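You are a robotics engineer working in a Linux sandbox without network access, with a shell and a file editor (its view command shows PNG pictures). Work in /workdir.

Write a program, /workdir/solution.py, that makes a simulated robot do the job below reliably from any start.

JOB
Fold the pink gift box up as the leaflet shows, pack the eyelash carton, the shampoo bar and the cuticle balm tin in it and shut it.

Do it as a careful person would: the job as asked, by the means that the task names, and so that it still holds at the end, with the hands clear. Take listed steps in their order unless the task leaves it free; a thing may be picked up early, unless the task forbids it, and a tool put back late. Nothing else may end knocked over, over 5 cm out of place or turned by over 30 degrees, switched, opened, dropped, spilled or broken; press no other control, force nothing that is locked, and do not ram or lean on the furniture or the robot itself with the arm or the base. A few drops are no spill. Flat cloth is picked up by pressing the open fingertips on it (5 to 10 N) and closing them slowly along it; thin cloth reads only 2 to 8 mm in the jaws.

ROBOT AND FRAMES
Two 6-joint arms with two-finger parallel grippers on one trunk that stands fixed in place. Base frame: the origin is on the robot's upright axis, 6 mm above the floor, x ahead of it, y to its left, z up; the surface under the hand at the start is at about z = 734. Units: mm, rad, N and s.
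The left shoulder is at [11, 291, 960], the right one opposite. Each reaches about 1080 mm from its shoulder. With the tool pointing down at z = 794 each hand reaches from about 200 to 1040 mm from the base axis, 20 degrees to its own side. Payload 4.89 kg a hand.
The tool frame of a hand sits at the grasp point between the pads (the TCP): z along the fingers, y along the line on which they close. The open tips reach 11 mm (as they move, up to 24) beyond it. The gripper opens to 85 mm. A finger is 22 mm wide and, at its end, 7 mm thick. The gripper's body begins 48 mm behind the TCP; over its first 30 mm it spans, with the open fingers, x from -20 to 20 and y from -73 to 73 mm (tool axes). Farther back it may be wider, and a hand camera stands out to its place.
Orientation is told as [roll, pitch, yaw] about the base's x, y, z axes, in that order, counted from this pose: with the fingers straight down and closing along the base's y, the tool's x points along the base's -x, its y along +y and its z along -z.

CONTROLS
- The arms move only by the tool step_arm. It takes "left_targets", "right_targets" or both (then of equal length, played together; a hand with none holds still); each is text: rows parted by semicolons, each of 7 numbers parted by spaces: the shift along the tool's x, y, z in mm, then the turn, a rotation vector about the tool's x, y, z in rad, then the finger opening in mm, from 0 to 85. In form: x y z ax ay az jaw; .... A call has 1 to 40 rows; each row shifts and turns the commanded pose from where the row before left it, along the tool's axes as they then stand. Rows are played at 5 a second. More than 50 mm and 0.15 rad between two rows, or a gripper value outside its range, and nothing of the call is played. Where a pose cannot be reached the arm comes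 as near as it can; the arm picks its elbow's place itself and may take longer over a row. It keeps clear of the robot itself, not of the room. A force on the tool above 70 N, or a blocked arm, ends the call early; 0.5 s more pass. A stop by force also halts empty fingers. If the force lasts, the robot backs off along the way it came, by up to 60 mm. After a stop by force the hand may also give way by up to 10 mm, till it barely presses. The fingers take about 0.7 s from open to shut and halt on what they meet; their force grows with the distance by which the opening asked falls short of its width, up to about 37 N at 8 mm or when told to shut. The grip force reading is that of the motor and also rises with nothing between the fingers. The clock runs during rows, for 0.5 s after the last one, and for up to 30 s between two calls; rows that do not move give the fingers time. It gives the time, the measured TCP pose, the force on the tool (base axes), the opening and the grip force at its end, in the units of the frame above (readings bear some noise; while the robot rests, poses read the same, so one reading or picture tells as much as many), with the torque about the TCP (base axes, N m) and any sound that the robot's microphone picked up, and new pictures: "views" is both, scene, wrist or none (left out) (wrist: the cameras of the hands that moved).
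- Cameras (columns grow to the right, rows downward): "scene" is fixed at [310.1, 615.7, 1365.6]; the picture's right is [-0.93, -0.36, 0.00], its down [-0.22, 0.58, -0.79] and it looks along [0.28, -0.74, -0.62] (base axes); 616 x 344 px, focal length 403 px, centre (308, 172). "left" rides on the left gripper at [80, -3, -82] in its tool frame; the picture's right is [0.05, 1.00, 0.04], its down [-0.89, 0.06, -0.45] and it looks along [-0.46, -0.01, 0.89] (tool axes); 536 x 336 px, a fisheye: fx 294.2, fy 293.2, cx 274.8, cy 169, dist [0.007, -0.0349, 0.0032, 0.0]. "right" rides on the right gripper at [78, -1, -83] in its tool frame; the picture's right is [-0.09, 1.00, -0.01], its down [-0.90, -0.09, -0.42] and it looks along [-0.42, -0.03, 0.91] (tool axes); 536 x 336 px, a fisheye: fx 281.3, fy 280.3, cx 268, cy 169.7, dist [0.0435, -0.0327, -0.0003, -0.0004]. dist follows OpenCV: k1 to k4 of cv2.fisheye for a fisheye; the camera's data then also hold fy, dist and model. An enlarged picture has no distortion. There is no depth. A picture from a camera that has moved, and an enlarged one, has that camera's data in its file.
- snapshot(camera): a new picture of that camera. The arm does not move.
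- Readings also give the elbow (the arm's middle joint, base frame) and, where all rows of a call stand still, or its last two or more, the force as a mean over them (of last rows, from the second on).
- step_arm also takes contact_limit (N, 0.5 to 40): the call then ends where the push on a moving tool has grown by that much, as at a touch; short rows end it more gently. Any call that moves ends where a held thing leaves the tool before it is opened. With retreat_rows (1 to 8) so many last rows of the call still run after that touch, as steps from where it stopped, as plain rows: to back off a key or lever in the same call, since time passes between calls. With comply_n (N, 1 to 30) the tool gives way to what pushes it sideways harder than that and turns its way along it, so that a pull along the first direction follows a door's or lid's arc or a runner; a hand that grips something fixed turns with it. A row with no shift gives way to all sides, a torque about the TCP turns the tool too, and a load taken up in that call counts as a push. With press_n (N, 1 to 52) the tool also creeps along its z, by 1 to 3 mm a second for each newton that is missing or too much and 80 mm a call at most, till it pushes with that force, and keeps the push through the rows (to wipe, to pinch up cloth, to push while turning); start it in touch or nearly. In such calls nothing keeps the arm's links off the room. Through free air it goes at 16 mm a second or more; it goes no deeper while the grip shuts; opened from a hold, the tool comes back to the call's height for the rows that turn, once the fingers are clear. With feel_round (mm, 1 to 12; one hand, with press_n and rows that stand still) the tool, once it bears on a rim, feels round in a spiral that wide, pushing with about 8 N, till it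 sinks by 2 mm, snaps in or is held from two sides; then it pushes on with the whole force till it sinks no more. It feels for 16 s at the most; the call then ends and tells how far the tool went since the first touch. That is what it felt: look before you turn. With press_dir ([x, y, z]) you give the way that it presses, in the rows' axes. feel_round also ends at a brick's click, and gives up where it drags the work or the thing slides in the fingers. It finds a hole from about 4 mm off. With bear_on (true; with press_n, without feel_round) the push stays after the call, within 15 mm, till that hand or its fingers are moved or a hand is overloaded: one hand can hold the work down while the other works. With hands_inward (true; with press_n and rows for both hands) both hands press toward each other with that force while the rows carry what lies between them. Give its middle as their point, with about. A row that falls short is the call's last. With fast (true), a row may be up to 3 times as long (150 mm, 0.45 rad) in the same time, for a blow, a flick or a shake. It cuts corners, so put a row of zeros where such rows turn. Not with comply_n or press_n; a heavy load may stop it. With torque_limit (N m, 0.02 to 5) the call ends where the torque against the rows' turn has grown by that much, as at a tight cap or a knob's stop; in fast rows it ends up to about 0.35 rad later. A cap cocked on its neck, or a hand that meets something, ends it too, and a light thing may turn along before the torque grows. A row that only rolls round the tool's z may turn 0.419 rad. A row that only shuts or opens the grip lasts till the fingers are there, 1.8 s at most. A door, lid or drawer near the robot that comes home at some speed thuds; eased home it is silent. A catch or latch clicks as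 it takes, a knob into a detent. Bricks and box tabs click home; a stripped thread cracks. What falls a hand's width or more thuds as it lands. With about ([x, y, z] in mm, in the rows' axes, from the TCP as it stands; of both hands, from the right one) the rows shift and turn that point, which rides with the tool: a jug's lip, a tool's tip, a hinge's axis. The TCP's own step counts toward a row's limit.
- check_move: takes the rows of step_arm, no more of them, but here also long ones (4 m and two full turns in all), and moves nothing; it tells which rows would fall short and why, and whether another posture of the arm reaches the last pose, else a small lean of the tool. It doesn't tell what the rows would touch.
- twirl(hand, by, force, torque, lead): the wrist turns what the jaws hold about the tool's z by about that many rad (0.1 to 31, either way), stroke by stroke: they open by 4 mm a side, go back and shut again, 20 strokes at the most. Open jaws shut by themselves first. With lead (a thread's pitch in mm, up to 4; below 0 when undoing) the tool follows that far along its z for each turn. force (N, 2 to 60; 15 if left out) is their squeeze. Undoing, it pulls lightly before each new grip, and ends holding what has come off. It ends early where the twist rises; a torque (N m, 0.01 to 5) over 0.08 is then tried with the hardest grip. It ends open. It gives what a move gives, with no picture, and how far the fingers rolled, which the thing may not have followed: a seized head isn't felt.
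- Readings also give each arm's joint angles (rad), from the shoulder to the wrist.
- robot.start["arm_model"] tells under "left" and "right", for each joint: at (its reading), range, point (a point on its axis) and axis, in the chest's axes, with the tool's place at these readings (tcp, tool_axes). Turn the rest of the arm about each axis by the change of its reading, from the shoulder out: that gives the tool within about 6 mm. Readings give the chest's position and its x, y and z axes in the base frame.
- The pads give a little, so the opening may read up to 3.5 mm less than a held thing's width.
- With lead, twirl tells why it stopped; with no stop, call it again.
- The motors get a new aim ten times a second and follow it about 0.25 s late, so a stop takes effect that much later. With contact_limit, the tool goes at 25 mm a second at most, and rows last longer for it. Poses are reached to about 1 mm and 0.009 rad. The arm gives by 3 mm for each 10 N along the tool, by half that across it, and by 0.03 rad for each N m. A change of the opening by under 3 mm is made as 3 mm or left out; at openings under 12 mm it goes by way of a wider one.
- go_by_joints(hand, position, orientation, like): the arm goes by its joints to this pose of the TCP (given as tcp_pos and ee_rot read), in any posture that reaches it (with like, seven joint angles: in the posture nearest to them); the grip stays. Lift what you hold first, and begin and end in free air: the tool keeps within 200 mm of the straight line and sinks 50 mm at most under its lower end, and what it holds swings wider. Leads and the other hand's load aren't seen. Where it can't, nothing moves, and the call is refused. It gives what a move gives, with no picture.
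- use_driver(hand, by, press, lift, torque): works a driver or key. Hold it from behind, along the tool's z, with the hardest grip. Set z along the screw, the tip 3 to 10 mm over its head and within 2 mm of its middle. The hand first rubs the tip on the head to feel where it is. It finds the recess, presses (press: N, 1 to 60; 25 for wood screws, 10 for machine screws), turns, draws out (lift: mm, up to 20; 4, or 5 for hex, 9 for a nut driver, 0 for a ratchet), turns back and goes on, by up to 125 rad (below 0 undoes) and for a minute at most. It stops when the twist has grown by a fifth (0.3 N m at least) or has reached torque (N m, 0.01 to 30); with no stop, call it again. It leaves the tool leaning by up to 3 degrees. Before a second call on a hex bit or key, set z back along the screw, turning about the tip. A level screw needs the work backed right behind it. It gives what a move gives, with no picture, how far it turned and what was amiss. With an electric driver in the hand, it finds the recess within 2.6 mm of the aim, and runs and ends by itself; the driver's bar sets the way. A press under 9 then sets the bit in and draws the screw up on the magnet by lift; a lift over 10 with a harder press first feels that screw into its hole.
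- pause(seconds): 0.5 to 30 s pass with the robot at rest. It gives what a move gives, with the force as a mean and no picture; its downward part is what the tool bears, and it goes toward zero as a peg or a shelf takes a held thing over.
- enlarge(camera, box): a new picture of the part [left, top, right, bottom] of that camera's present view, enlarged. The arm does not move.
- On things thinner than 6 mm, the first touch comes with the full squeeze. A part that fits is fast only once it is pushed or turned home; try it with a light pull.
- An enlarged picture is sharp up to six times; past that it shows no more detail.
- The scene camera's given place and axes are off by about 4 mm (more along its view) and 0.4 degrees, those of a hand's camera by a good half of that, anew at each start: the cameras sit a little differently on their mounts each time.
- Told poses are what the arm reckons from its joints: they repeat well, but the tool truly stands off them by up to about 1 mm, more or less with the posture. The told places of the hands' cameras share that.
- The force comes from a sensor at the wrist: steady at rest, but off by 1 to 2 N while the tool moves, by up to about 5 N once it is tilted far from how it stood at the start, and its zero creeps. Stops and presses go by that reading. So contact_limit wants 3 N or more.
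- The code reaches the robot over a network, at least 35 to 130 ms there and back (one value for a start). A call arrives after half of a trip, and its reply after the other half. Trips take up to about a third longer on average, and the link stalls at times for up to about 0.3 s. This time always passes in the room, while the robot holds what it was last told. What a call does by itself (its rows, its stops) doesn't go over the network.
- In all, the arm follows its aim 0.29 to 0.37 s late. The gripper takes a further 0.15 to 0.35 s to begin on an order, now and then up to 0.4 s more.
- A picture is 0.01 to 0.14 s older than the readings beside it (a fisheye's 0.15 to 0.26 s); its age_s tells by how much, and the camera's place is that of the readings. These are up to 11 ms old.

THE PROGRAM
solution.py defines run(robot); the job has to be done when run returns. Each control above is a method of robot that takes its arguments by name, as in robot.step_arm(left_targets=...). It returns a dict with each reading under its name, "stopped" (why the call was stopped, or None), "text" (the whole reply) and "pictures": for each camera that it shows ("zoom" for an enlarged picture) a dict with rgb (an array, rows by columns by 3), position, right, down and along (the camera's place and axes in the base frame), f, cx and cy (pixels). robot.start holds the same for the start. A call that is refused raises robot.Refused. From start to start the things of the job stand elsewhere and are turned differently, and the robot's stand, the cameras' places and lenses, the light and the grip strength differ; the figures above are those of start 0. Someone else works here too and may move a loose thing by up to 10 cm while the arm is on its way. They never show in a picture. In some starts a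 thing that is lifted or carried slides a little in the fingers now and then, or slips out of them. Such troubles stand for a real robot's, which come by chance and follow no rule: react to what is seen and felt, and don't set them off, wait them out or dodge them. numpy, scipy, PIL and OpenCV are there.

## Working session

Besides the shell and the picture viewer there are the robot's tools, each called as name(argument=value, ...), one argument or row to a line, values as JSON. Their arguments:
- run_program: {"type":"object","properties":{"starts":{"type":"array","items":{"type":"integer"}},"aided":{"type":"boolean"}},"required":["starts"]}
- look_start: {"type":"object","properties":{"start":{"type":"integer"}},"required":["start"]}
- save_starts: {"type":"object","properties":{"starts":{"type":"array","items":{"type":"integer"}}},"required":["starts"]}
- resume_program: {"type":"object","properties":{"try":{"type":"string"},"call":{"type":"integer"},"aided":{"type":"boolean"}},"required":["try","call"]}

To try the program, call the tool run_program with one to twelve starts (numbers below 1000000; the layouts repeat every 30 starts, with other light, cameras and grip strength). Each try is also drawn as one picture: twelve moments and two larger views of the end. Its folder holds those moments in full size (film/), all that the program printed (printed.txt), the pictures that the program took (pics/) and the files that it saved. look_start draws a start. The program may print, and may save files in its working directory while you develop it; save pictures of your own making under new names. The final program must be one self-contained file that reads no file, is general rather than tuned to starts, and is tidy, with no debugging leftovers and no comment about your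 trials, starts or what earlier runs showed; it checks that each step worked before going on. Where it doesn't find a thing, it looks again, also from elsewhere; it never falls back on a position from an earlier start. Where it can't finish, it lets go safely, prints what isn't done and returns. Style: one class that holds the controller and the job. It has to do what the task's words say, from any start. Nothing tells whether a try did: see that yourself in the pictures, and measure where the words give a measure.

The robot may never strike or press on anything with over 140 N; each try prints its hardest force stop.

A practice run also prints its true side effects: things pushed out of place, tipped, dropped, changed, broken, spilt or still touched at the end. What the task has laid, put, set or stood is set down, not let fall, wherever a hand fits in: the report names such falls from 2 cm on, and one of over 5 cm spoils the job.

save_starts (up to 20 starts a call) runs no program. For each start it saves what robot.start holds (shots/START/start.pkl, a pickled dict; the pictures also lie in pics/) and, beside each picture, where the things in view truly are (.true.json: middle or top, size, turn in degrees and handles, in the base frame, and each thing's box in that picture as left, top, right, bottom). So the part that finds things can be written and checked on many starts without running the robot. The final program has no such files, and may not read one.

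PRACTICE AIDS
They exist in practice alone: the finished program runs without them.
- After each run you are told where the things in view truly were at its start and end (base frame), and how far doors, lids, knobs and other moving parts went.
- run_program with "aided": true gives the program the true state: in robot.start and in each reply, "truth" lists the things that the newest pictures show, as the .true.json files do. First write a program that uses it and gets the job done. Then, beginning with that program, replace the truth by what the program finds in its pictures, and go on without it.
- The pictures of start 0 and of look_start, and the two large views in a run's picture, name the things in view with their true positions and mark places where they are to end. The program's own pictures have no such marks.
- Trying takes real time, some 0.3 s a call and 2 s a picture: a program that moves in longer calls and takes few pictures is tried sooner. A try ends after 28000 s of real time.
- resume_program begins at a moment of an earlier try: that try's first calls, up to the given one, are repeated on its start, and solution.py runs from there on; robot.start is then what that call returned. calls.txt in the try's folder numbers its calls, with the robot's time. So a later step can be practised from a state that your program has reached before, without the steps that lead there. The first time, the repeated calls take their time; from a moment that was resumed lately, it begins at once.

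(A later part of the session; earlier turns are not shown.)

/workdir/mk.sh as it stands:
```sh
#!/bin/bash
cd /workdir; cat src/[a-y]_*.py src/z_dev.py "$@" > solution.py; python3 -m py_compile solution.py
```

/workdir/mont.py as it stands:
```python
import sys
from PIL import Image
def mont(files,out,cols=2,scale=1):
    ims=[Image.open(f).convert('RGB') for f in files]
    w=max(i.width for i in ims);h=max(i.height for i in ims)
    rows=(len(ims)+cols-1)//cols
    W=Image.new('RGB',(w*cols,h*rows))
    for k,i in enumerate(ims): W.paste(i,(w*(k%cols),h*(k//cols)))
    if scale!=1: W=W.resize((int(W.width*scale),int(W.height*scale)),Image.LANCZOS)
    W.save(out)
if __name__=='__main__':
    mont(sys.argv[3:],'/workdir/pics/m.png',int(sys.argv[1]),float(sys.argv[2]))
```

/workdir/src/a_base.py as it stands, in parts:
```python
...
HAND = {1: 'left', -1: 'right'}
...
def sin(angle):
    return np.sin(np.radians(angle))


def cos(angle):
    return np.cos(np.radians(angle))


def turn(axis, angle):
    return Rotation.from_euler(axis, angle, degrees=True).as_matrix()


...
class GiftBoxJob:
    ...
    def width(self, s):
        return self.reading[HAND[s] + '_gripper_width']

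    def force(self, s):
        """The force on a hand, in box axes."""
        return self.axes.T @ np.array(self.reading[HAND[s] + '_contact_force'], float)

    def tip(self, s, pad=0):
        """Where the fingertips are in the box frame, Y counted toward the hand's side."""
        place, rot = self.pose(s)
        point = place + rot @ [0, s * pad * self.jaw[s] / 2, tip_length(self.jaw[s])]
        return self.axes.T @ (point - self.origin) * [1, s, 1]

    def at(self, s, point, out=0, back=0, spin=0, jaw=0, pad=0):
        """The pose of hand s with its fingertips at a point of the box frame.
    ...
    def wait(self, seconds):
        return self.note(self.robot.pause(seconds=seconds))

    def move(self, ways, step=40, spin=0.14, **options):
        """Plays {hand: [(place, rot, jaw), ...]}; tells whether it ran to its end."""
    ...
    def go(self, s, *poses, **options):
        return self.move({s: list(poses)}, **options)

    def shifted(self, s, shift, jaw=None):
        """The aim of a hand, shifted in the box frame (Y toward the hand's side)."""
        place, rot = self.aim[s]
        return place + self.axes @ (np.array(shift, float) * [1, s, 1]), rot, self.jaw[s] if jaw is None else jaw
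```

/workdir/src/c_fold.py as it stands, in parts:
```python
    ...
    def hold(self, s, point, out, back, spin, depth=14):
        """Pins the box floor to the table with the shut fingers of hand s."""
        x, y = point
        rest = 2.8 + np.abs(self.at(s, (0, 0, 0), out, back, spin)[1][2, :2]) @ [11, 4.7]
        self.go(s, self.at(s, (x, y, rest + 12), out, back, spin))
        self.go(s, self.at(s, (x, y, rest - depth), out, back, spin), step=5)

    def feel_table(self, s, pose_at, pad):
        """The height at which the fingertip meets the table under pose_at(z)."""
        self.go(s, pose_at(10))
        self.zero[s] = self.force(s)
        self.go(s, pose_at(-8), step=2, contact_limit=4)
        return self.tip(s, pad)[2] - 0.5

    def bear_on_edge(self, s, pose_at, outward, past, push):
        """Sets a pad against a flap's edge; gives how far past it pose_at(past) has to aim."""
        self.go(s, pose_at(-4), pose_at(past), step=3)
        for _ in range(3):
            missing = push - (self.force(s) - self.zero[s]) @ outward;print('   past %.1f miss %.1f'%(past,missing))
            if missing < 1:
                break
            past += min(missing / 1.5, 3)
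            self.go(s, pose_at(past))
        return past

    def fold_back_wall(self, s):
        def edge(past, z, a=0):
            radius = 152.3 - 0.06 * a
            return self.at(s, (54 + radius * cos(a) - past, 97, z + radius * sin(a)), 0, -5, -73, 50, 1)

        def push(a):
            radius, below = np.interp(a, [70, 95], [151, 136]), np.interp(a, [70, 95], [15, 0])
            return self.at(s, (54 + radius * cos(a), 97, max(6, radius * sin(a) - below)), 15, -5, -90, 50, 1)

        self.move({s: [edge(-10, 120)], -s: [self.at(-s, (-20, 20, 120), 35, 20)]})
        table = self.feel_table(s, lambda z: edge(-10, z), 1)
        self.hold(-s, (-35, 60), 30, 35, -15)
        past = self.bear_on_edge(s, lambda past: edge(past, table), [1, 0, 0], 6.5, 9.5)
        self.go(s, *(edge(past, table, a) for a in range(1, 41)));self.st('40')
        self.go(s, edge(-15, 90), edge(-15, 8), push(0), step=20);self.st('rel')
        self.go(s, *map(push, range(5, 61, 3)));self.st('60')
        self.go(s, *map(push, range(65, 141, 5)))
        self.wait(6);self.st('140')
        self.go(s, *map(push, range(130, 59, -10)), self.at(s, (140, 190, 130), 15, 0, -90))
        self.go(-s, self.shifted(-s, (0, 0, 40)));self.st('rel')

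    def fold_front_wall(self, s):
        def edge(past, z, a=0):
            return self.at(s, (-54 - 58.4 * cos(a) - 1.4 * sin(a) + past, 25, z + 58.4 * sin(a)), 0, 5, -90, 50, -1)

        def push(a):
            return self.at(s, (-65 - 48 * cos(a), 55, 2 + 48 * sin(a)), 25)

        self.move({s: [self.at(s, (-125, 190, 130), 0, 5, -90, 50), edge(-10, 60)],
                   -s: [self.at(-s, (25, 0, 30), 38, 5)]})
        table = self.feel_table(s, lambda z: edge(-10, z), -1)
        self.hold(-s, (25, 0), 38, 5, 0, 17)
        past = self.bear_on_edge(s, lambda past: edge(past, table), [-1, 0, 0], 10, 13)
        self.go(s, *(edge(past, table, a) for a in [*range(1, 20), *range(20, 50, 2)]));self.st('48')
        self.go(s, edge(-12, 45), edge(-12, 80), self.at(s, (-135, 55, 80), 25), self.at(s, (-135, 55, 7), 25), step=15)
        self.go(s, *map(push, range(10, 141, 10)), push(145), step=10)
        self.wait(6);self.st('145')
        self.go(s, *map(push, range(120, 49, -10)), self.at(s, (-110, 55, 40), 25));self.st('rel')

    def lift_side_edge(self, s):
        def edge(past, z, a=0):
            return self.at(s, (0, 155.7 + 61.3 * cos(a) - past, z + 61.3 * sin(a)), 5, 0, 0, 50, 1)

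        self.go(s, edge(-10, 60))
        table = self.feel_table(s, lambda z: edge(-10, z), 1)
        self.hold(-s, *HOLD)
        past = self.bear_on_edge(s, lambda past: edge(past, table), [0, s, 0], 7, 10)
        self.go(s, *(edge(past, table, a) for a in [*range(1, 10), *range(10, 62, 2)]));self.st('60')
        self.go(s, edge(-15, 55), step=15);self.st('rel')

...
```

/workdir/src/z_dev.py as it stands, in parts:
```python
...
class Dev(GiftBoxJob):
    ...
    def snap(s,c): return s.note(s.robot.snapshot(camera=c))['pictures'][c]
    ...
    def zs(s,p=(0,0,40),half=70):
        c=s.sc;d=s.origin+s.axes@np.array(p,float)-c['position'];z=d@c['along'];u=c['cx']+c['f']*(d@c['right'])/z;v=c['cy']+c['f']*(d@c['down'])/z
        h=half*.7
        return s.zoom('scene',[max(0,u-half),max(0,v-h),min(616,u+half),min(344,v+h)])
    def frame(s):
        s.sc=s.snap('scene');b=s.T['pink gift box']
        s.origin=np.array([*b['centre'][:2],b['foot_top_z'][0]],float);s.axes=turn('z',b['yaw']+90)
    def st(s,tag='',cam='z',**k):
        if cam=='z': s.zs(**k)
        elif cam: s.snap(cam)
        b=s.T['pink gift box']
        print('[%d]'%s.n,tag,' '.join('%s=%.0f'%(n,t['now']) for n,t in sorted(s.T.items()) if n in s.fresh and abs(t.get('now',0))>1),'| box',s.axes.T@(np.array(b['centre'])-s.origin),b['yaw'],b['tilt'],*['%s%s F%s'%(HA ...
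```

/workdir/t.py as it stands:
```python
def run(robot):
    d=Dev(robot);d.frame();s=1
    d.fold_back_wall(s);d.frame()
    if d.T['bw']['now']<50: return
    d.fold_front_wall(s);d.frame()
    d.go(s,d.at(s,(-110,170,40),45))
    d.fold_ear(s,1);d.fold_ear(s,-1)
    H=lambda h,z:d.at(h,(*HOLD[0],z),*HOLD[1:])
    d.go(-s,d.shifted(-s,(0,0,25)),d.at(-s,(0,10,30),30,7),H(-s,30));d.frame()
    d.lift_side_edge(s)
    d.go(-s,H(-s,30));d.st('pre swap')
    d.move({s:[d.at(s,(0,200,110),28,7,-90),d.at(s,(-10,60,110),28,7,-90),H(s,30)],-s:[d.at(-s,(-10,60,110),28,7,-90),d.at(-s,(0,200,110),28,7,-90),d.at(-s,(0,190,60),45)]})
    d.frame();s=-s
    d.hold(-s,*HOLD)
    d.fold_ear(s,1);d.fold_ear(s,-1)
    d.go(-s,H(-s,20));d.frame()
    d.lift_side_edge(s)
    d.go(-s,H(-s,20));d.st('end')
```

run_program(
  starts=[10],
  aided=true,
)

```text
start 10: the program ran to its end; ended at 212 s after 102 calls; force stops 0; side effects: the hand isn't clear of gift box; picture: runs/018_start10/film.png
truly, at the start (base frame, mm): pink gift box middle [668.0, 1.0, 742.0], turned -84.0 degrees; eyelash carton middle [547.0, -307.0, 754.0], turned -86.0 degrees; pink gift box inside top [672.0, 2.0, 743.0], turned -84.0 degrees; shampoo bar middle [642.0, -318.0, 756.0], turned -88.0 degrees; cuticle balm tin middle [708.0, -327.0, 756.0], turned 59.0 degrees; gift goods board middle [640.0, -314.0, 744.0], turned 95.0 degrees; pink gift box left wall top middle [653.0, 156.0, 742.0], turned to 0.0 degrees (shut 90.0, open 0.0); pink gift box left inner wall middle [650.0, 189.0, 742.0], turned to 0.0 degrees (shut 90.0, open 0.0); pink gift box left outer wall middle [656.0, 124.0, 742.0], turned to -0.0 degrees (shut 90.0, open 0.0); pink gift box left front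 ear middle [575.0, 106.0, 742.0], turned to -0.0 degrees (shut 90.0, open 0.0); pink gift box left back ear middle [739.0, 122.0, 742.0], turned to 0.0 degrees (shut 90.0, open 0.0); pink gift box left lid wing middle [823.0, 120.0, 742.0], turned to 0.0 degrees (shut 90.0, open 0.0); pink gift box front wall middle [585.0, -7.0, 742.0], turned to 0.0 degrees (shut 90.0, open 0.0); pink gift box right inner wall middle [686.0, -186.0, 742.0], turned to 0.0 degrees (shut 90.0, open 0.0); pink gift box back wall middle [751.0, 9.0, 742.0], turned to -0.0 degrees (shut 90.0, open 0.0); pink gift box right wall top middle [683.0, -154.0, 742.0], turned to 0.0 degrees (shut 90.0, open 0.0)
truly, at the end (base frame, mm): pink gift box middle [666.0, 2.0, 742.0], turned -83.0 degrees; eyelash carton middle [547.0, -307.0, 754.0], turned -86.0 degrees; pink gift box inside top [670.0, 2.0, 743.0], turned -83.0 degrees; shampoo bar middle [642.0, -318.0, 756.0], turned -88.0 degrees; cuticle balm tin middle [708.0, -327.0, 756.0], turned 59.0 degrees; pink gift box left back ear middle [695.0, 98.0, 776.0], turned to 85.3 degrees (shut 90.0, open 0.0); pink gift box back wall middle [729.0, 9.0, 770.0], turned to 71.5 degrees (shut 90.0, open 0.0); pink gift box right inner wall middle [689.0, -185.0, 742.0], turned to 0.0 degrees (shut 90.0, open 0.0); pink gift box right wall top middle [685.0, -153.0, 742.0], turned to -0.0 degrees (shut 90.0, open 0.0); pink gift box left outer wall middle [651.0, 124.0, 742.0], turned to 0.1 degrees (shut 90.0, open 0.0); pink gift box front wall middle [584.0, -9.0, 742.0], turned to 0.0 degrees (shut 90.0, open 0.0); pink gift box lid middle [748.0, 12.0, 849.0], turned to 7.3 degrees (shut 90.0, open 0.0); pink gift box right outer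 wall middle [681.0, -120.0, 742.0], turned to 0.0 degrees (shut 90.0, open 0.0); pink gift box left front ear middle [571.0, 104.0, 742.0], turned to 0.0 degrees (shut 90.0, open 0.0); pink gift box left wall top middle [647.0, 156.0, 742.0], turned to -1.4 degrees (shut 90.0, open 0.0); pink gift box left lid wing middle [736.0, 115.0, 850.0], turned to -1.4 degrees (shut 90.0, open 0.0)
truly, parts that move: pink gift box left wall top turns from 90 (shut) to 0 (open) degrees: 0 at the start, -1.4 to 0 on the way, -1.4 at the end; pink gift box left inner wall turns from 90 (shut) to 0 (open) degrees: 0 at the start, 0 to 19.7 on the way, 19.7 at the end; pink gift box left outer wall turns from 90 (shut) to 0 (open) degrees: -0 at the start, -0 to 0.1 on the way, 0.1 at the end; pink gift box left front ear turns from 90 (shut) to 0 (open) degrees: -0 at the start, -0 to -0 on the way, 0 at the end; pink gift box left back ear turns from 90 (shut) to 0 (open) degrees: 0 at the start, 0 to 145.4 on the way, 85.3 at the end; pink gift box left lid wing turns from 90 (shut) to 0 (open) degrees: 0 at the start, -3.5 to 4.9 on the way, -1.4 at the end; pink gift box front wall turns from 90 (shut) to 0 (open) degrees: 0 at the start, 0 to 0 on the way, 0 at the end; pink gift box right inner wall turns from 90 (shut) to 0 (open) degrees: 0 at the start, 0 to 0 on the way, 0 at the end
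41.5 190.6 128.9] F[ 1.1 -0.1  0.4] r[-34.7  59.7  37.1] F[0.9 1.2 1.3]
   past 10.0 miss 10.2
   past 13.0 miss 8.9
   past 16.0 miss 8.4
[31] 48 bw=57 l=7 | box [0. 0. 2.] -83.0 0 l[-50.6  24.8  46.2] F[-0.1  0.1 -0.2] r[25.4  0.2  5.1] F[-7.8 -0.7 35.9]
[35] 145 bw=57 l=7 | box [0. 0. 2.] -83.0 0 l[-25.5  54.8  29.4] F[ 1.2 -0.1  0.5] r[25.8 -0.   5.2] F[-7.1 -0.8 35.4]
[37] rel bw=57 l=7 | box [0. 0. 2.] -83.0 0 l[-109.7   55.5   40.2] F[ 2.1 -0.1 -0.1] r[25.8 -0.   5.2] F[-6.4 -0.5 35.2]
[44] ear150 bw=72 l=7 lbe=145 llw=-1 | box [0. 0. 2.] -83.0 0 l[23.6 58.  14.3] F[ 4.  -1.1  0.3] r[26.1 -0.   5.2] F[-5.8 -0.7 35.6]
[46] rel bw=71 l=7 lbe=85 llw=-1 | box [0. 0. 2.] -83.0 0 l[ 24.6 160.2  25.4] F[ 3.7 -1.3 -0.4] r[26.1 -0.   5.2] F[-5.9 -0.6 35.6]
[51] ear150 bw=71 l=7 lbe=85 llw=-1 | box [ 1.  -0.1  2. ] -83.0 0 l[-23.8  58.4  13.9] F[ 3.5 -0.3 -0.5] r[26.4  0.2  5.1] F[-4.7 -1.1 35.2]
[53] rel bw=71 l=7 lbe=85 | box [ 1.  -0.1  2. ] -83.0 0 l[-23.2 160.3  25.1] F[ 3.7 -1.6 -0.5] r[26.4  0.2  5.1] F[-4.8 -1.2 34.9]
   past 7.0 miss -0.4
[63] 60 bw=71 lbe=85 liw=20 llw=-1 lwt=-1 | box [0. 0. 2.] -83.0 0 l[ -0.4 155.4  55.9] F[0.2 0.4 0.1] r[ 3.6 25.4  7.3] F[-7.2 -1.1 27.3]
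[65] rel bw=71 l=7 lbe=85 liw=20 lwt=-1 | box [0. 0. 2.] -83.0 0 l[ -0.8 208.1  57.9] F[ 0.2 -0.1  0.5] r[ 3.6 25.4  7.3] F[-7.4 -1.6 27.8]
[67] pre swap bw=71 l=7 liw=20 lwt=-1 | box [-0.1 -1.   2. ] -83.0 0 l[ -0.2 207.8  57.5] F[ 0.5 -0.1  0.3] r[ 2.9 25.1 29.7] F[ 0.2 -0.3 -0.3]
[76] ear150 bw=72 lbe=85 rbe=145 | box [0. 0. 2.] -83.0 0 l[ 3.4 26.7  7.8] F[-3.6  3.7 28.5] r[23.5 57.3 14.9] F[ 0.1 -0.2  0.5]
[78] rel bw=72 lbe=85 lwt=-1 rbe=85 | box [0. 0. 2.] -83.0 0 l[ 3.4 26.7  7.8] F[-2.6  2.9 28. ] r[ 23.7 158.9  25.3] F[-0.1 -0.4  0.1]
[83] ear150 bw=72 lbe=85 lwt=-1 rbe=85 | box [0. 0. 2.] -83.0 0 l[ 3.6 26.6  7.9] F[-1.1  0.8 27.9] r[-23.4  58.3  14.6] F[-0.3 -0.7  0.1]
[85] rel bw=72 lbe=85 lwt=-1 rbe=85 | box [0. 0. 2.] -83.0 0 l[ 3.6 26.6  7.9] F[-1.1  0.7 27.7] r[-24.  159.7  25.1] F[-0.  -0.3 -0.2]
   past 7.0 miss 5.9
   past 10.0 miss 6.1
   past 13.0 miss 6.0
[98] 60 bw=72 lbe=85 rbe=85 | box [0. 0. 2.] -83.0 0 l[ 2.9 25.   7.8] F[-3.7  1.9 28.2] r[ -0.3 145.7  55.1] F[-0.6  0.1  0.2]
[100] rel bw=72 l=7 lbe=85 lwt=-1 rbe=85 | box [0. 0. 2.] -83.0 0 l[ 2.9 25.   7.8] F[-3.6  2.1 28.1] r[ -0.1 207.2  56.6] F[-0.5  0.1 -0.6]
[102] end bw=72 l=7 lbe=85 llw=-1 lwt=-1 | box [0. 0. 2.] -83.0 0 l[ 3.4 24.9 19.5] F[ 2.2 -0.9 -0.3] r[  0.4 207.1  56. ] F[-0.5  0.4  0.2]
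```

```bash
cd /workdir && head -8 runs/018_start10/printed.txt; ls runs/018_start10/ runs/018_start10/pics | head -50 | tr '\n' ' '; python3 mont.py 3 0.75 $(ls runs/018_start10/pics/*zoom.png | head -6)
```

```text
   past 6.5 miss 0.8
[9] 40 bw=26 l=22 llw=3 | box [-2.   0.2  2. ] -84.0 0 l[140.1  91.4 100.7] F[4.7 4.1 1.5] r[-35.5  59.9   9.8] F[-3.6  0.3 28.5]
[11] rel bw=2 l=4 llw=-4 | box [-2.   0.2  2. ] -83.0 0 l[181.3  98.    9.3] F[ 4.3 -1.2  1.1] r[-35.5  59.9   9.8] F[-4.9  0.7 29.1]
[13] 60 bw=43 l=23 | box [-2.9  1.3  2. ] -83.0 0 l[107.3  98.3 117.1] F[3.9 1.3 0.5] r[-35.7  60.2   9.6] F[-5.5 -0.9 29.4]
[16] 140 bw=131 l=16 llw=5 | box [-1.9  1.2  2. ] -83.0 0 l[-74.3  98.   89.5] F[0.8 0.2 1.5] r[-35.5  60.1   9.6] F[-4.7 -0.4 28.9]
[19] rel bw=57 l=7 llw=-1 | box [-1.9  1.2  2. ] -83.0 0 l[141.5 190.6 128.9] F[ 1.1 -0.1  0.4] r[-34.7  59.7  37.1] F[0.9 1.2 1.3]
   past 10.0 miss 10.2
   past 13.0 miss 8.9
runs/018_start10/: calls.txt film film.png pics printed.txt solution.py  runs/018_start10/pics: 000_left.json 000_left.png 000_right.json 000_right.png 000_scene.json 000_scene.png 001_scene.json 001_scene.png 012_zoom.json 012_zoom.png 014_zoom.json 014_zoom.png 017_zoom.json 017_zoom.png 021_zoom.json 021_zoom.png 024_zoom.json 024_zoom.png 025_scene.json 025_scene.png 039_zoom.json 039_zoom.png 045_zoom.json 045_zoom.png 047_zoom.json 047_zoom.png 048_scene.json 048_scene.png 056_zoom.json 056_zoom.png 058_zoom.json 058_zoom.png 065_zoom.json 065_zoom.png 067_zoom.json 067_zoom.png 070_scene.json 070_scene.png 080_zoom.json 080_zoom.png 082_zoom.json 
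```

View /workdir/pics/m.png

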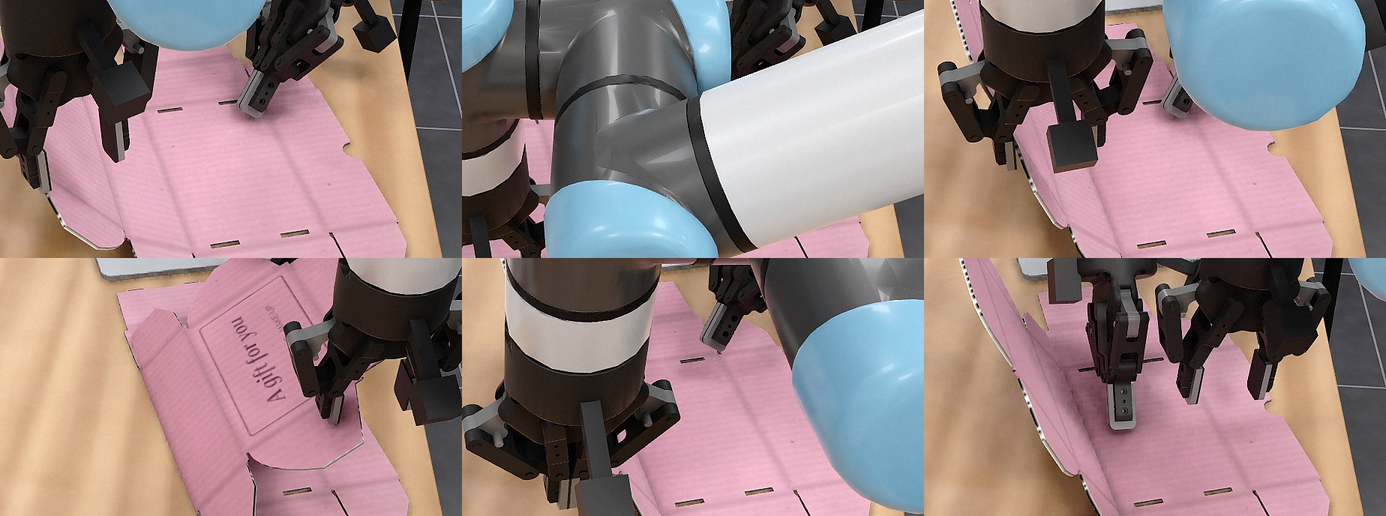

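```bash
cd /workdir && sed -n 54,66p runs/018_start10/calls.txt | cut -c1-150; ls runs/018_start10/film; python3 mont.py 2 1 runs/018_start10/pics/080_zoom.png runs/018_start10/pics/082_zoom.png $(ls runs/018_start10/pics/*zoom.png | tail -2)
```

```text
54 123.2 s step_arm
55 123.3 s snapshot
56 125.9 s step_arm
57 127.0 s step_arm
58 129.0 s step_arm
59 129.9 s step_arm
60 131.8 s step_arm
61 133.9 s step_arm
62 141.8 s step_arm
63 141.9 s enlarge
64 143.4 s step_arm
65 143.5 s enlarge
66 144.4 s step_arm
00_0s.png
01_12s.png
02_28s.png
03_50s.png
04_73s.png
05_93s.png
06_109s.png
07_123s.png
08_151s.png
09_169s.png
10_188s.png
11_212s.png
```

View /workdir/pics/m.png

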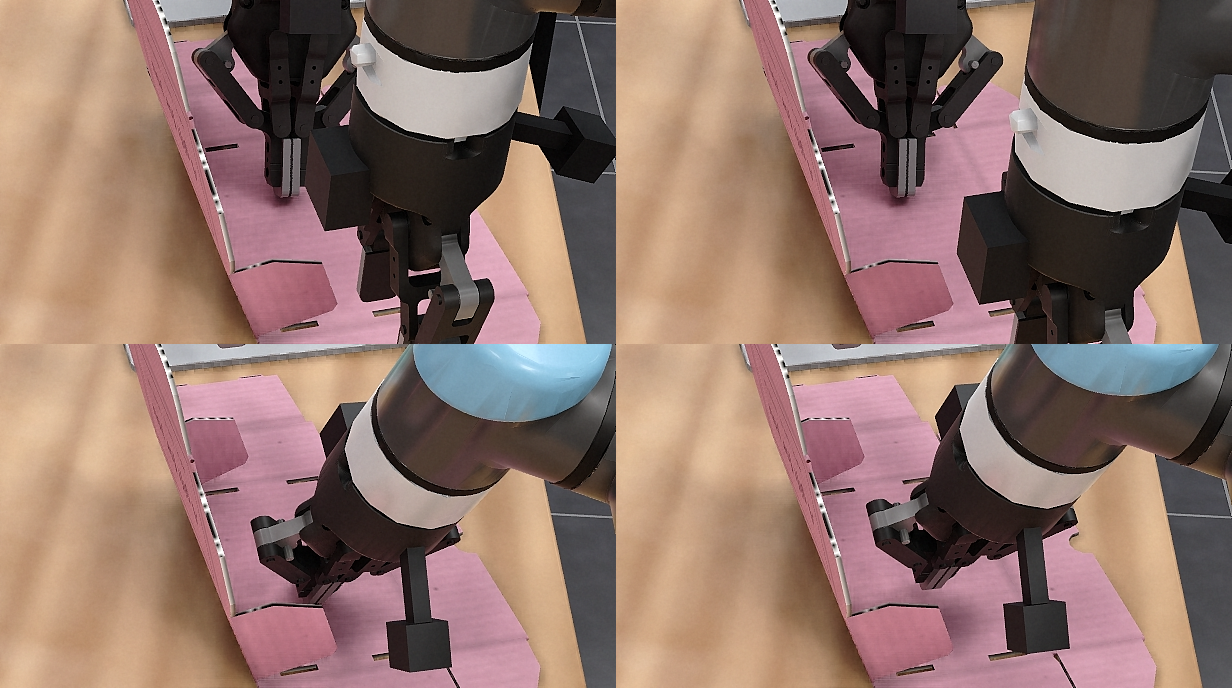

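```bash
cd /workdir && python3 - <<'EOF'
p='src/c_fold.py';t=open(p).read()
t=t.replace("return self.tip(s, pad)[2] - 0.5","print('   table',self.tip(s,pad)[2]);return self.tip(s, pad)[2] - 2")
t=t.replace("print('   past %.1f miss %.1f'%(past,missing))","print('   past %.1f miss %.1f'%(past,missing),self.tip(s)[2]-2.2,self.force(s)-self.zero[s])")
a=t.index("        def push(a):\n            radius, below");b=t.index("        self.move({s: [edge(-10, 120)]")
t=t[:a]+'''        def push(a, radius=None, y=95):
            below = np.interp(a, [15, 60, 95], [22, 12, 0])
            radius = radius or np.interp(a, [65, 95], [151, 136])
            return self.at(s, (66 - 0.2 * below + radius * cos(a), y, max(7, 3 + radius * sin(a) - below)), 25, -10)

'''+t[b:]
a=t.index("        self.go(s, edge(-15, 90)");b=t.index("        self.go(-s, self.shifted(-s, (0, 0, 40)))")
t=t[:a]+'''        self.go(s, edge(-12, 90), self.at(s, (228, 95, 80), 25, -10), self.at(s, (228, 95, 8), 25, -10), step=20);self.st('rel')
        self.go(s, *map(push, range(0, 136, 5)))
        self.go(s, push(135, 50, 60), push(145, 50, 60), step=12)
        self.wait(6);self.st('145')
        self.go(s, self.at(s, (35, 60, 80), 25, -10), self.at(s, (110, 60, 100), 25, -10), step=15)
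        self.go(s, self.at(s, (110, 190, 130), 25))
'''+t[b:]
t=t.replace("6.5, 9.5)","7, 10.5)").replace("[0, s, 0], 7, 10)","[0, s, 0], 7, 11)").replace("range(10, 62, 2)","range(10, 52, 2)").replace("[-1, 0, 0], 10, 13)","[-1, 0, 0], 10, 14)")
open(p,'w').write(t)
p='t.py';t=open(p).read()
t=t.replace("    d.go(s,d.at(s,(-110,170,40),45))","    if d.T['fw']['now']<50: return\n    d.go(s,d.at(s,(-110,170,40),45))")
open(p,'w').write(t)
p='src/z_dev.py';t=open(p).read()
t=t.replace("for h in HAND if s.tip(h)[2]<190])","for h in HAND if s.tip(h)[2]<190 and s.force(h)[2]<20])")
open(p,'w').write(t)
EOF
./mk.sh t.py
```

```text
(no output)
```

run_program(
  starts=[10],
  aided=true,
)

```text
start 10: the program ran to its end; ended at 47 s after 21 calls; force stops 0; side effects: none; picture: runs/019_start10/film.png
truly, at the start (base frame, mm): pink gift box middle [668.0, 1.0, 742.0], turned -84.0 degrees; eyelash carton middle [547.0, -307.0, 754.0], turned -86.0 degrees; pink gift box inside top [672.0, 2.0, 743.0], turned -84.0 degrees; shampoo bar middle [642.0, -318.0, 756.0], turned -88.0 degrees; cuticle balm tin middle [708.0, -327.0, 756.0], turned 59.0 degrees; gift goods board middle [640.0, -314.0, 744.0], turned 95.0 degrees; pink gift box left wall top middle [653.0, 156.0, 742.0], turned to 0.0 degrees (shut 90.0, open 0.0); pink gift box left inner wall middle [650.0, 189.0, 742.0], turned to 0.0 degrees (shut 90.0, open 0.0); pink gift box left outer wall middle [656.0, 124.0, 742.0], turned to -0.0 degrees (shut 90.0, open 0.0); pink gift box left front ear middle [575.0, 106.0, 742.0], turned to -0.0 degrees (shut 90.0, open 0.0); pink gift box left back ear middle [739.0, 122.0, 742.0], turned to 0.0 degrees (shut 90.0, open 0.0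); pink gift box left lid wing middle [823.0, 120.0, 742.0], turned to 0.0 degrees (shut 90.0, open 0.0); pink gift box front wall middle [585.0, -7.0, 742.0], turned to 0.0 degrees (shut 90.0, open 0.0); pink gift box right inner wall middle [686.0, -186.0, 742.0], turned to 0.0 degrees (shut 90.0, open 0.0); pink gift box back wall middle [751.0, 9.0, 742.0], turned to -0.0 degrees (shut 90.0, open 0.0); pink gift box right wall top middle [683.0, -154.0, 742.0], turned to 0.0 degrees (shut 90.0, open 0.0)
truly, at the end (base frame, mm): pink gift box middle [666.0, 2.0, 747.0], turned -83.0 degrees; eyelash carton middle [547.0, -307.0, 754.0], turned -86.0 degrees; pink gift box inside top [670.0, 3.0, 748.0], turned -83.0 degrees; shampoo bar middle [642.0, -318.0, 756.0], turned -88.0 degrees; cuticle balm tin middle [708.0, -327.0, 756.0], turned 59.0 degrees; pink gift box right front ear middle [599.0, -121.0, 755.0], turned to 0.0 degrees (shut 90.0, open 0.0); pink gift box right outer wall middle [681.0, -120.0, 747.0], turned to 0.0 degrees (shut 90.0, open 0.0); pink gift box front wall middle [584.0, -8.0, 756.0], turned to 0.6 degrees (shut 90.0, open 0.0); pink gift box right wall top middle [686.0, -152.0, 747.0], turned to -0.0 degrees (shut 90.0, open 0.0); pink gift box right inner wall middle [690.0, -184.0, 747.0], turned to -0.0 degrees (shut 90.0, open 0.0); pink gift box right back ear middle [761.0, -100.0, 744.0], turned to 0.0 degrees (shut 90.0, open 0.0); pink gift box back wall middle [748.0, 13.0, 744.0], turned to 8.6 degrees (shut 90.0, open 0.0); pink gift box left lid wing middle [815.0, 126.0, 757.0], turned to 1.2 degrees (shut 90.0, open 0.0); pink gift box left back ear middle [732.0, 125.0, 744.0], turned to 0.0 degrees (shut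 90.0, open 0.0); pink gift box left inner wall middle [642.0, 189.0, 747.0], turned to -0.0 degrees (shut 90.0, open 0.0); pink gift box left front ear middle [570.0, 104.0, 755.0], turned to 0.0 degrees (shut 90.0, open 0.0)
truly, parts that move: pink gift box left wall top turns from 90 (shut) to 0 (open) degrees: 0 at the start, 0 to 0 on the way, -0 at the end; pink gift box left inner wall turns from 90 (shut) to 0 (open) degrees: 0 at the start, 0 to 0 on the way, -0 at the end; pink gift box left outer wall turns from 90 (shut) to 0 (open) degrees: -0 at the start, -0 to -0 on the way, 0 at the end; pink gift box left front ear turns from 90 (shut) to 0 (open) degrees: -0 at the start, -0 to -0 on the way, 0 at the end; pink gift box left back ear turns from 90 (shut) to 0 (open) degrees: 0 at the start, 0 to 0 on the way, 0 at the end; pink gift box left lid wing turns from 90 (shut) to 0 (open) degrees: 0 at the start, 0 to 1.2 on the way, 1.2 at the end; pink gift box front wall turns from 90 (shut) to 0 (open) degrees: 0 at the start, 0 to 0.6 on the way, 0.6 at the end; pink gift box right inner wall turns from 90 (shut) to 0 (open) degrees: 0 at the start, 0 to 0 on the way, -0 at the end
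   table 1.121952575375644
   past 7.0 miss 1.5 0.15291115711913728 [9.  3.2 1.7]
   past 8.0 miss -0.1 0.15097914523032552 [10.6  4.9 -0.3]
[10] 40 l=7 | box [-2.   0.2  2. ] -83.0 0 l[137.2  89.1  97.7] F[-0.   0.6 -0.2]
[12] rel l=7 | box [-1.9  1.2  2. ] -83.0 0 l[228.  95.   8.] F[1.3 0.2 0.8]
[16] 145 bw=9 | box [-2.9  1.3  2. ] -83.0 0 l[25.4 59.8 32.2] F[ 1.8 -0.2  0.3]
[20] rel bw=9 llw=1 | box [-1.9  1.2  7. ] -83.0 5 l[111.5 189.3 129.2] F[ 1.1 -0.5 -0.1] r[-34.7  59.3  36.7] F[0.7 1.4 1.3]
```

```bash
cd /workdir && python3 - <<'EOF'
p='src/c_fold.py';t=open(p).read()
a=t.index("    def fold_back_wall");b=t.index("    def fold_front_wall")
t=t[:a]+'''    def fold_back_wall(self, s):
        def edge(past, z, a=0):
            radius = 152.3 - past - 0.05 * a
            return self.at(s, (54 + radius * cos(a), 97 - 0.3 * past, z + radius * sin(a)), 0, a - 5, -73, 50, 1)

        def push(a, radius=125, y=None):
            y = y or np.interp(a, [0, 40, 90, 125], [126, 118, 110, 70])
            return self.at(s, (59 + radius * cos(a), y, max(9, radius * sin(a))), 35, -10 * (a > 90), -90)

        self.move({s: [edge(-10, 120)], -s: [self.at(-s, (-20, 20, 120), 35, 20)]})
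        table = self.feel_table(s, lambda z: edge(-10, z), 1)
        self.hold(-s, (-35, 60), 30, 35, -15)
        past = self.bear_on_edge(s, lambda past: edge(past, table), [1, 0, 0], 7, 10.5)
        self.go(s, *(edge(past, table, a) for a in range(1, 37)));self.st('36')
        self.go(s, self.shifted(s, (20, 30, 10)), self.at(s, (180, 165, 80), 35, 0, -90), push(0, y=160), step=20);self.st('rel')
        self.go(s, *map(push, range(0, 136, 5)), step=15);self.st('135')
        self.go(s, push(130, 50, 60), push(143, 50, 60), step=12)
        self.wait(6);self.st('145')
        self.go(s, self.shifted(s, (15, 0, 40)), self.shifted(s, (110, 0, 60)), self.shifted(s, (110, 130, 90)), step=15)
        self.go(-s, self.shifted(-s, (0, 0, 40)));self.st('rel')

'''+t[b:]
open(p,'w').write(t)
EOF
./mk.sh t.py
```

```text
(no output)
```

run_program(
  starts=[10],
  aided=true,
)

```text
start 10: the program ran to its end; ended at 46 s after 20 calls; force stops 0; side effects: none; picture: runs/020_start10/film.png
truly, at the start (base frame, mm): pink gift box middle [668.0, 1.0, 742.0], turned -84.0 degrees; eyelash carton middle [547.0, -307.0, 754.0], turned -86.0 degrees; pink gift box inside top [672.0, 2.0, 743.0], turned -84.0 degrees; shampoo bar middle [642.0, -318.0, 756.0], turned -88.0 degrees; cuticle balm tin middle [708.0, -327.0, 756.0], turned 59.0 degrees; gift goods board middle [640.0, -314.0, 744.0], turned 95.0 degrees; pink gift box left wall top middle [653.0, 156.0, 742.0], turned to 0.0 degrees (shut 90.0, open 0.0); pink gift box left inner wall middle [650.0, 189.0, 742.0], turned to 0.0 degrees (shut 90.0, open 0.0); pink gift box left outer wall middle [656.0, 124.0, 742.0], turned to -0.0 degrees (shut 90.0, open 0.0); pink gift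 box left front ear middle [575.0, 106.0, 742.0], turned to -0.0 degrees (shut 90.0, open 0.0); pink gift box left back ear middle [739.0, 122.0, 742.0], turned to 0.0 degrees (shut 90.0, open 0.0); pink gift box left lid wing middle [823.0, 120.0, 742.0], turned to 0.0 degrees (shut 90.0, open 0.0); pink gift box front wall middle [585.0, -7.0, 742.0], turned to 0.0 degrees (shut 90.0, open 0.0); pink gift box right inner wall middle [686.0, -186.0, 742.0], turned to 0.0 degrees (shut 90.0, open 0.0); pink gift box back wall middle [751.0, 9.0, 742.0], turned to -0.0 degrees (shut 90.0, open 0.0); pink gift box right wall top middle [683.0, -154.0, 742.0], turned to 0.0 degrees (shut 90.0, open 0.0)
truly, at the end (base frame, mm): pink gift box middle [667.0, 1.0, 742.0], turned -84.0 degrees; eyelash carton middle [547.0, -307.0, 754.0], turned -86.0 degrees; pink gift box inside top [671.0, 2.0, 743.0], turned -84.0 degrees; shampoo bar middle [642.0, -318.0, 756.0], turned -88.0 degrees; cuticle balm tin middle [708.0, -327.0, 756.0], turned 59.0 degrees; pink gift box right front ear middle [598.0, -120.0, 742.0], turned to 0.0 degrees (shut 90.0, open 0.0); pink gift box right outer wall middle [680.0, -121.0, 742.0], turned to 0.1 degrees (shut 90.0, open 0.0); pink gift box front wall middle [585.0, -7.0, 742.0], turned to 0.6 degrees (shut 90.0, open 0.0); pink gift box right wall top middle [684.0, -154.0, 742.0], turned to -0.0 degrees (shut 90.0, open 0.0); pink gift box right inner wall middle [687.0, -186.0, 742.0], turned to -0.0 degrees (shut 90.0, open 0.0); pink gift box right back ear middle [761.0, -103.0, 742.0], turned to 0.0 degrees (shut 90.0, open 0.0); pink gift box back wall middle [751.0, 10.0, 742.0], turned to -0.0 degrees (shut 90.0, open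 0.0); pink gift box left lid wing middle [821.0, 122.0, 746.0], turned to -1.5 degrees (shut 90.0, open 0.0); pink gift box left back ear middle [737.0, 123.0, 742.0], turned to 0.0 degrees (shut 90.0, open 0.0); pink gift box left inner wall middle [648.0, 188.0, 742.0], turned to -0.0 degrees (shut 90.0, open 0.0); pink gift box left front ear middle [574.0, 106.0, 742.0], turned to 0.0 degrees (shut 90.0, open 0.0)
truly, parts that move: pink gift box left wall top turns from 90 (shut) to 0 (open) degrees: 0 at the start, 0 to 0 on the way, -0 at the end; pink gift box left inner wall turns from 90 (shut) to 0 (open) degrees: 0 at the start, 0 to 0 on the way, -0 at the end; pink gift box left outer wall turns from 90 (shut) to 0 (open) degrees: -0 at the start, -0 to -0 on the way, 0 at the end; pink gift box left front ear turns from 90 (shut) to 0 (open) degrees: -0 at the start, -0 to -0 on the way, 0 at the end; pink gift box left back ear turns from 90 (shut) to 0 (open) degrees: 0 at the start, 0 to 0 on the way, 0 at the end; pink gift box left lid wing turns from 90 (shut) to 0 (open) degrees: 0 at the start, -1.5 to 0.9 on the way, -1.5 at the end; pink gift box front wall turns from 90 (shut) to 0 (open) degrees: 0 at the start, 0 to 0.6 on the way, 0.6 at the end; pink gift box right inner wall turns from 90 (shut) to 0 (open) degrees: 0 at the start, 0 to 0 on the way, -0 at the end
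   table 0.968937686531035
   past 7.0 miss -2.0 0.2572081917556255 [12.5  6.2  0.1]
[9] 36 l=5 | box [-1.   0.1  2. ] -84.0 0 l[149.6  88.   71.9] F[ 2.1 -1.5 -0.1]
[11] rel l=5 | box [-1.   0.1  2. ] -84.0 0 l[184.6 160.7   9.7] F[ 3.  -0.8  0.2]
[13] 135  | box [-1.   0.1  2. ] -84.0 0 l[-28.7  70.3  89.4] F[2.6 0.  0.3]
[16] 145  | box [-1.   0.1  2. ] -84.0 0 l[19.4 61.  30.8] F[ 2.7 -0.1  0.6]
[19] rel llw=-2 | box [-1.   0.1  2. ] -84.0 0 l[130.5 189.7 119.6] F[ 2.5 -0.5 -0.1] r[-34.8  59.8  36.8] F[1.3 1.5 0.9]
```

```bash
cd /workdir && cp t.py t_full.py && cat > t.py <<'EOF'
def run(robot):
    d=self=Dev(robot);d.frame();s=1
    A=lambda n:d.T[n]['now']
    def edge(past, z, a=0):
        radius = 152.3 - past - 0.05 * a
        return self.at(s, (54 + radius * cos(a), 97 - 0.3 * past, z + radius * sin(a)), 0, a - 5, -73, 50, 1)
    self.move({s: [edge(-10, 120)], -s: [self.at(-s, (-20, 20, 120), 35, 20)]})
    table = self.feel_table(s, lambda z: edge(-10, z), 1)
    self.hold(-s, (-35, 60), 30, 35, -15)
    past = self.bear_on_edge(s, lambda past: edge(past, table), [1, 0, 0], 7, 10.5)
    for a in range(3,37,3):
        self.go(s, *(edge(past, table, b) for b in range(a-2, a+1)));d.zs((200,97,a*2.6),25);d.snap('scene')
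        q=A('bw')+A('l');p=d.tip(s,1)-[54+59*cos(A('bw')),0,1.4+59*sin(A('bw'))];R=turn('y',q)
        print(a,[A(n) for n in('bw','l','llw')],'tip in lid',R@p,'F lid',R@(d.force(s)-d.zero[s]),d.width(s))
EOF
./mk.sh t.py
```

```text
(no output)
```

run_program(
  starts=[10],
  aided=true,
)

```text
start 10: the program ran to its end; ended at 31 s after 43 calls; force stops 0; side effects: gift box is still touched; picture: runs/021_start10/film.png
truly, at the start (base frame, mm): pink gift box middle [668.0, 1.0, 742.0], turned -84.0 degrees; eyelash carton middle [547.0, -307.0, 754.0], turned -86.0 degrees; pink gift box inside top [672.0, 2.0, 743.0], turned -84.0 degrees; shampoo bar middle [642.0, -318.0, 756.0], turned -88.0 degrees; cuticle balm tin middle [708.0, -327.0, 756.0], turned 59.0 degrees; gift goods board middle [640.0, -314.0, 744.0], turned 95.0 degrees; pink gift box left wall top middle [653.0, 156.0, 742.0], turned to 0.0 degrees (shut 90.0, open 0.0); pink gift box left inner wall middle [650.0, 189.0, 742.0], turned to 0.0 degrees (shut 90.0, open 0.0); pink gift box left outer wall middle [656.0, 124.0, 742.0], turned to -0.0 degrees (shut 90.0, open 0.0); pink gift box left front ear middle [575.0, 106.0, 742.0], turned to -0.0 degrees (shut 90.0, open 0.0); pink gift box left back ear middle [739.0, 122.0, 742.0], turned to 0.0 degrees (shut 90.0, open 0.0); pink gift box left lid wing middle [823.0, 120.0, 742.0], turned to 0.0 degrees (shut 90.0, open 0.0); pink gift box front wall middle [585.0, -7.0, 742.0], turned to 0.0 degrees (shut 90.0, open 0.0); pink gift box right inner wall middle [686.0, -186.0, 742.0], turned to 0.0 degrees (shut 90.0, open 0.0); pink gift box back wall middle [751.0, 9.0, 742.0], turned to -0.0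 degrees (shut 90.0, open 0.0); pink gift box right wall top middle [683.0, -154.0, 742.0], turned to 0.0 degrees (shut 90.0, open 0.0)
truly, at the end (base frame, mm): pink gift box middle [667.0, 1.0, 742.0], turned -84.0 degrees; eyelash carton middle [547.0, -307.0, 754.0], turned -86.0 degrees; pink gift box inside top [671.0, 1.0, 743.0], turned -84.0 degrees; shampoo bar middle [642.0, -318.0, 756.0], turned -88.0 degrees; cuticle balm tin middle [708.0, -327.0, 756.0], turned 59.0 degrees; pink gift box right front ear middle [597.0, -121.0, 742.0], turned to 0.0 degrees (shut 90.0, open 0.0); pink gift box right outer wall middle [680.0, -121.0, 742.0], turned to 0.1 degrees (shut 90.0, open 0.0); pink gift box front wall middle [584.0, -8.0, 742.0], turned to 0.5 degrees (shut 90.0, open 0.0); pink gift box left lid wing middle [821.0, 121.0, 748.0], turned to 0.9 degrees (shut 90.0, open 0.0); pink gift box right wall top middle [683.0, -154.0, 742.0], turned to -0.0 degrees (shut 90.0, open 0.0); pink gift box left back ear middle [737.0, 123.0, 742.0], turned to 0.0 degrees (shut 90.0, open 0.0); pink gift box lid middle [831.0, 18.0, 748.0], turned to 6.2 degrees (shut 90.0, open 0.0); pink gift box right inner wall middle [687.0, -186.0, 742.0], turned to -0.0 degrees (shut 90.0, open 0.0); pink gift box back wall middle [750.0, 10.0, 742.0], turned to -0.0 degrees (shut 90.0, open 0.0); pink gift box right back ear middle [761.0, -103.0, 742.0], turned to 0.0 degrees (shut 90.0, open 0.0); pink gift box tuck flap middle [908.0, 27.0, 756.0], turned to -0.0 degrees (shut 90.0, open 0.0)
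truly, parts that move: pink gift box left wall top turns from 90 (shut) to 0 (open) degrees: 0 at the start, 0 to 0 on the way, 0 at the end; pink gift box left inner wall turns from 90 (shut) to 0 (open) degrees: 0 at the start, 0 to 0 on the way, 0 at the end; pink gift box left outer wall turns from 90 (shut) to 0 (open) degrees: -0 at the start, -0 to -0 on the way, -0 at the end; pink gift box left front ear turns from 90 (shut) to 0 (open) degrees: -0 at the start, -0 to -0 on the way, -0 at the end; pink gift box left back ear turns from 90 (shut) to 0 (open) degrees: 0 at the start, 0 to 0 on the way, 0 at the end; pink gift box left lid wing turns from 90 (shut) to 0 (open) degrees: 0 at the start, 0 to 4 on the way, 0.9 at the end; pink gift box front wall turns from 90 (shut) to 0 (open) degrees: 0 at the start, 0 to 0.5 on the way, 0.5 at the end; pink gift box right inner wall turns from 90 (shut) to 0 (open) degrees: 0 at the start, 0 to 0 on the way, -0 at the end
   table 0.968937686531035
   past 7.0 miss -2.0 0.2572081917556255 [12.5  6.2  0.1]
3 [1.6, 2.3, 0.5] tip in lid [89.5 99.  -0.3] F lid [12.1  7.5 -1.1] 52.4
6 [3.1, 4.4, 0.9] tip in lid [89.5 98.7 -0.3] F lid [12.1  7.1 -1.4] 52.4
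9 [4.7, 6.9, 1.4] tip in lid [89.4 99.1 -0.2] F lid [12.9  7.6 -2. ] 52.4
12 [6.5, 8.9, 1.9] tip in lid [89.5 98.9 -0. ] F lid [11.9  6.1 -2.1] 52.4
15 [7.9, 11.0, 2.1] tip in lid [89.5 98.7  0.4] F lid [11.1  6.1 -2.4] 52.4
18 [9.6, 13.0, 2.6] tip in lid [89.6 98.8  0.7] F lid [12.1  5.7 -2.9] 52.4
21 [11.6, 14.6, 3.1] tip in lid [89.5 98.8  0.6] F lid [11.9  6.5 -3.4] 52.4
24 [11.6, 19.0, 3.7] tip in lid [90.  98.6  1.1] F lid [10.1  7.  -3.5] 51.9
27 [11.7, 23.7, 4.0] tip in lid [90.2 98.6  1.4] F lid [ 9.3  3.9 -3.8] 51.9
30 [11.7, 28.0, 4.0] tip in lid [90.6 97.9  1.9] F lid [ 6.7  3.1 -3.9] 51.2
33 [-0.0, 6.2, 0.9] tip in lid [69.8 95.1 69.5] F lid [ 2.3 -1.  -0.8] 50.4
36 [-0.0, 6.2, 0.9] tip in lid [66.2 95.2 76.1] F lid [ 2.5 -1.1 -0.7] 50.4
```

```bash
cd /workdir
python3 - <<'EOF'
p='src/c_fold.py';t=open(p).read()
t=t.replace('''            radius = 152.3 - past - 0.05 * a
            return self.at(s, (54 + radius * cos(a), 97 - 0.3 * past, z + radius * sin(a)), 0, a - 5, -73, 50, 1)''','''            radius = 93.3 - past
            return self.at(s, (113 + radius * cos(a), 97 - 0.15 * past, z + radius * sin(a)), 0, 0.8 * a - 5, -73, 50, 1)''')
t=t.replace("for a in range(1, 37)));self.st('36')","for a in [*range(1, 10), *range(10, 51, 2)]));self.st('50')")
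t=t.replace("max(9, radius * sin(a))), 35, -10 * (a > 90), -90)","max(7, radius * sin(a))), 30, -10 * (a > 90), -90)").replace("radius=125","radius=128")
t=t.replace("self.go(s, self.shifted(s, (20, 30, 10)), self.at(s, (180, 165, 80), 35, 0, -90), push(0, y=160), step=20)","self.go(s, edge(-12, table, 50), self.at(s, (190, 165, 80), 30, 0, -90), push(0, y=160), step=20)")
t=t.replace("(0, 155.7 + 61.3 * cos(a) - past, z + 61.3 * sin(a))","(0, 159.2 + (57.8 - past) * cos(a), z + (57.8 - past) * sin(a))")
open(p,'w').write(t)
EOF
cp t_full.py t.py; ./mk.sh t.py
```

```text
(no output)
```

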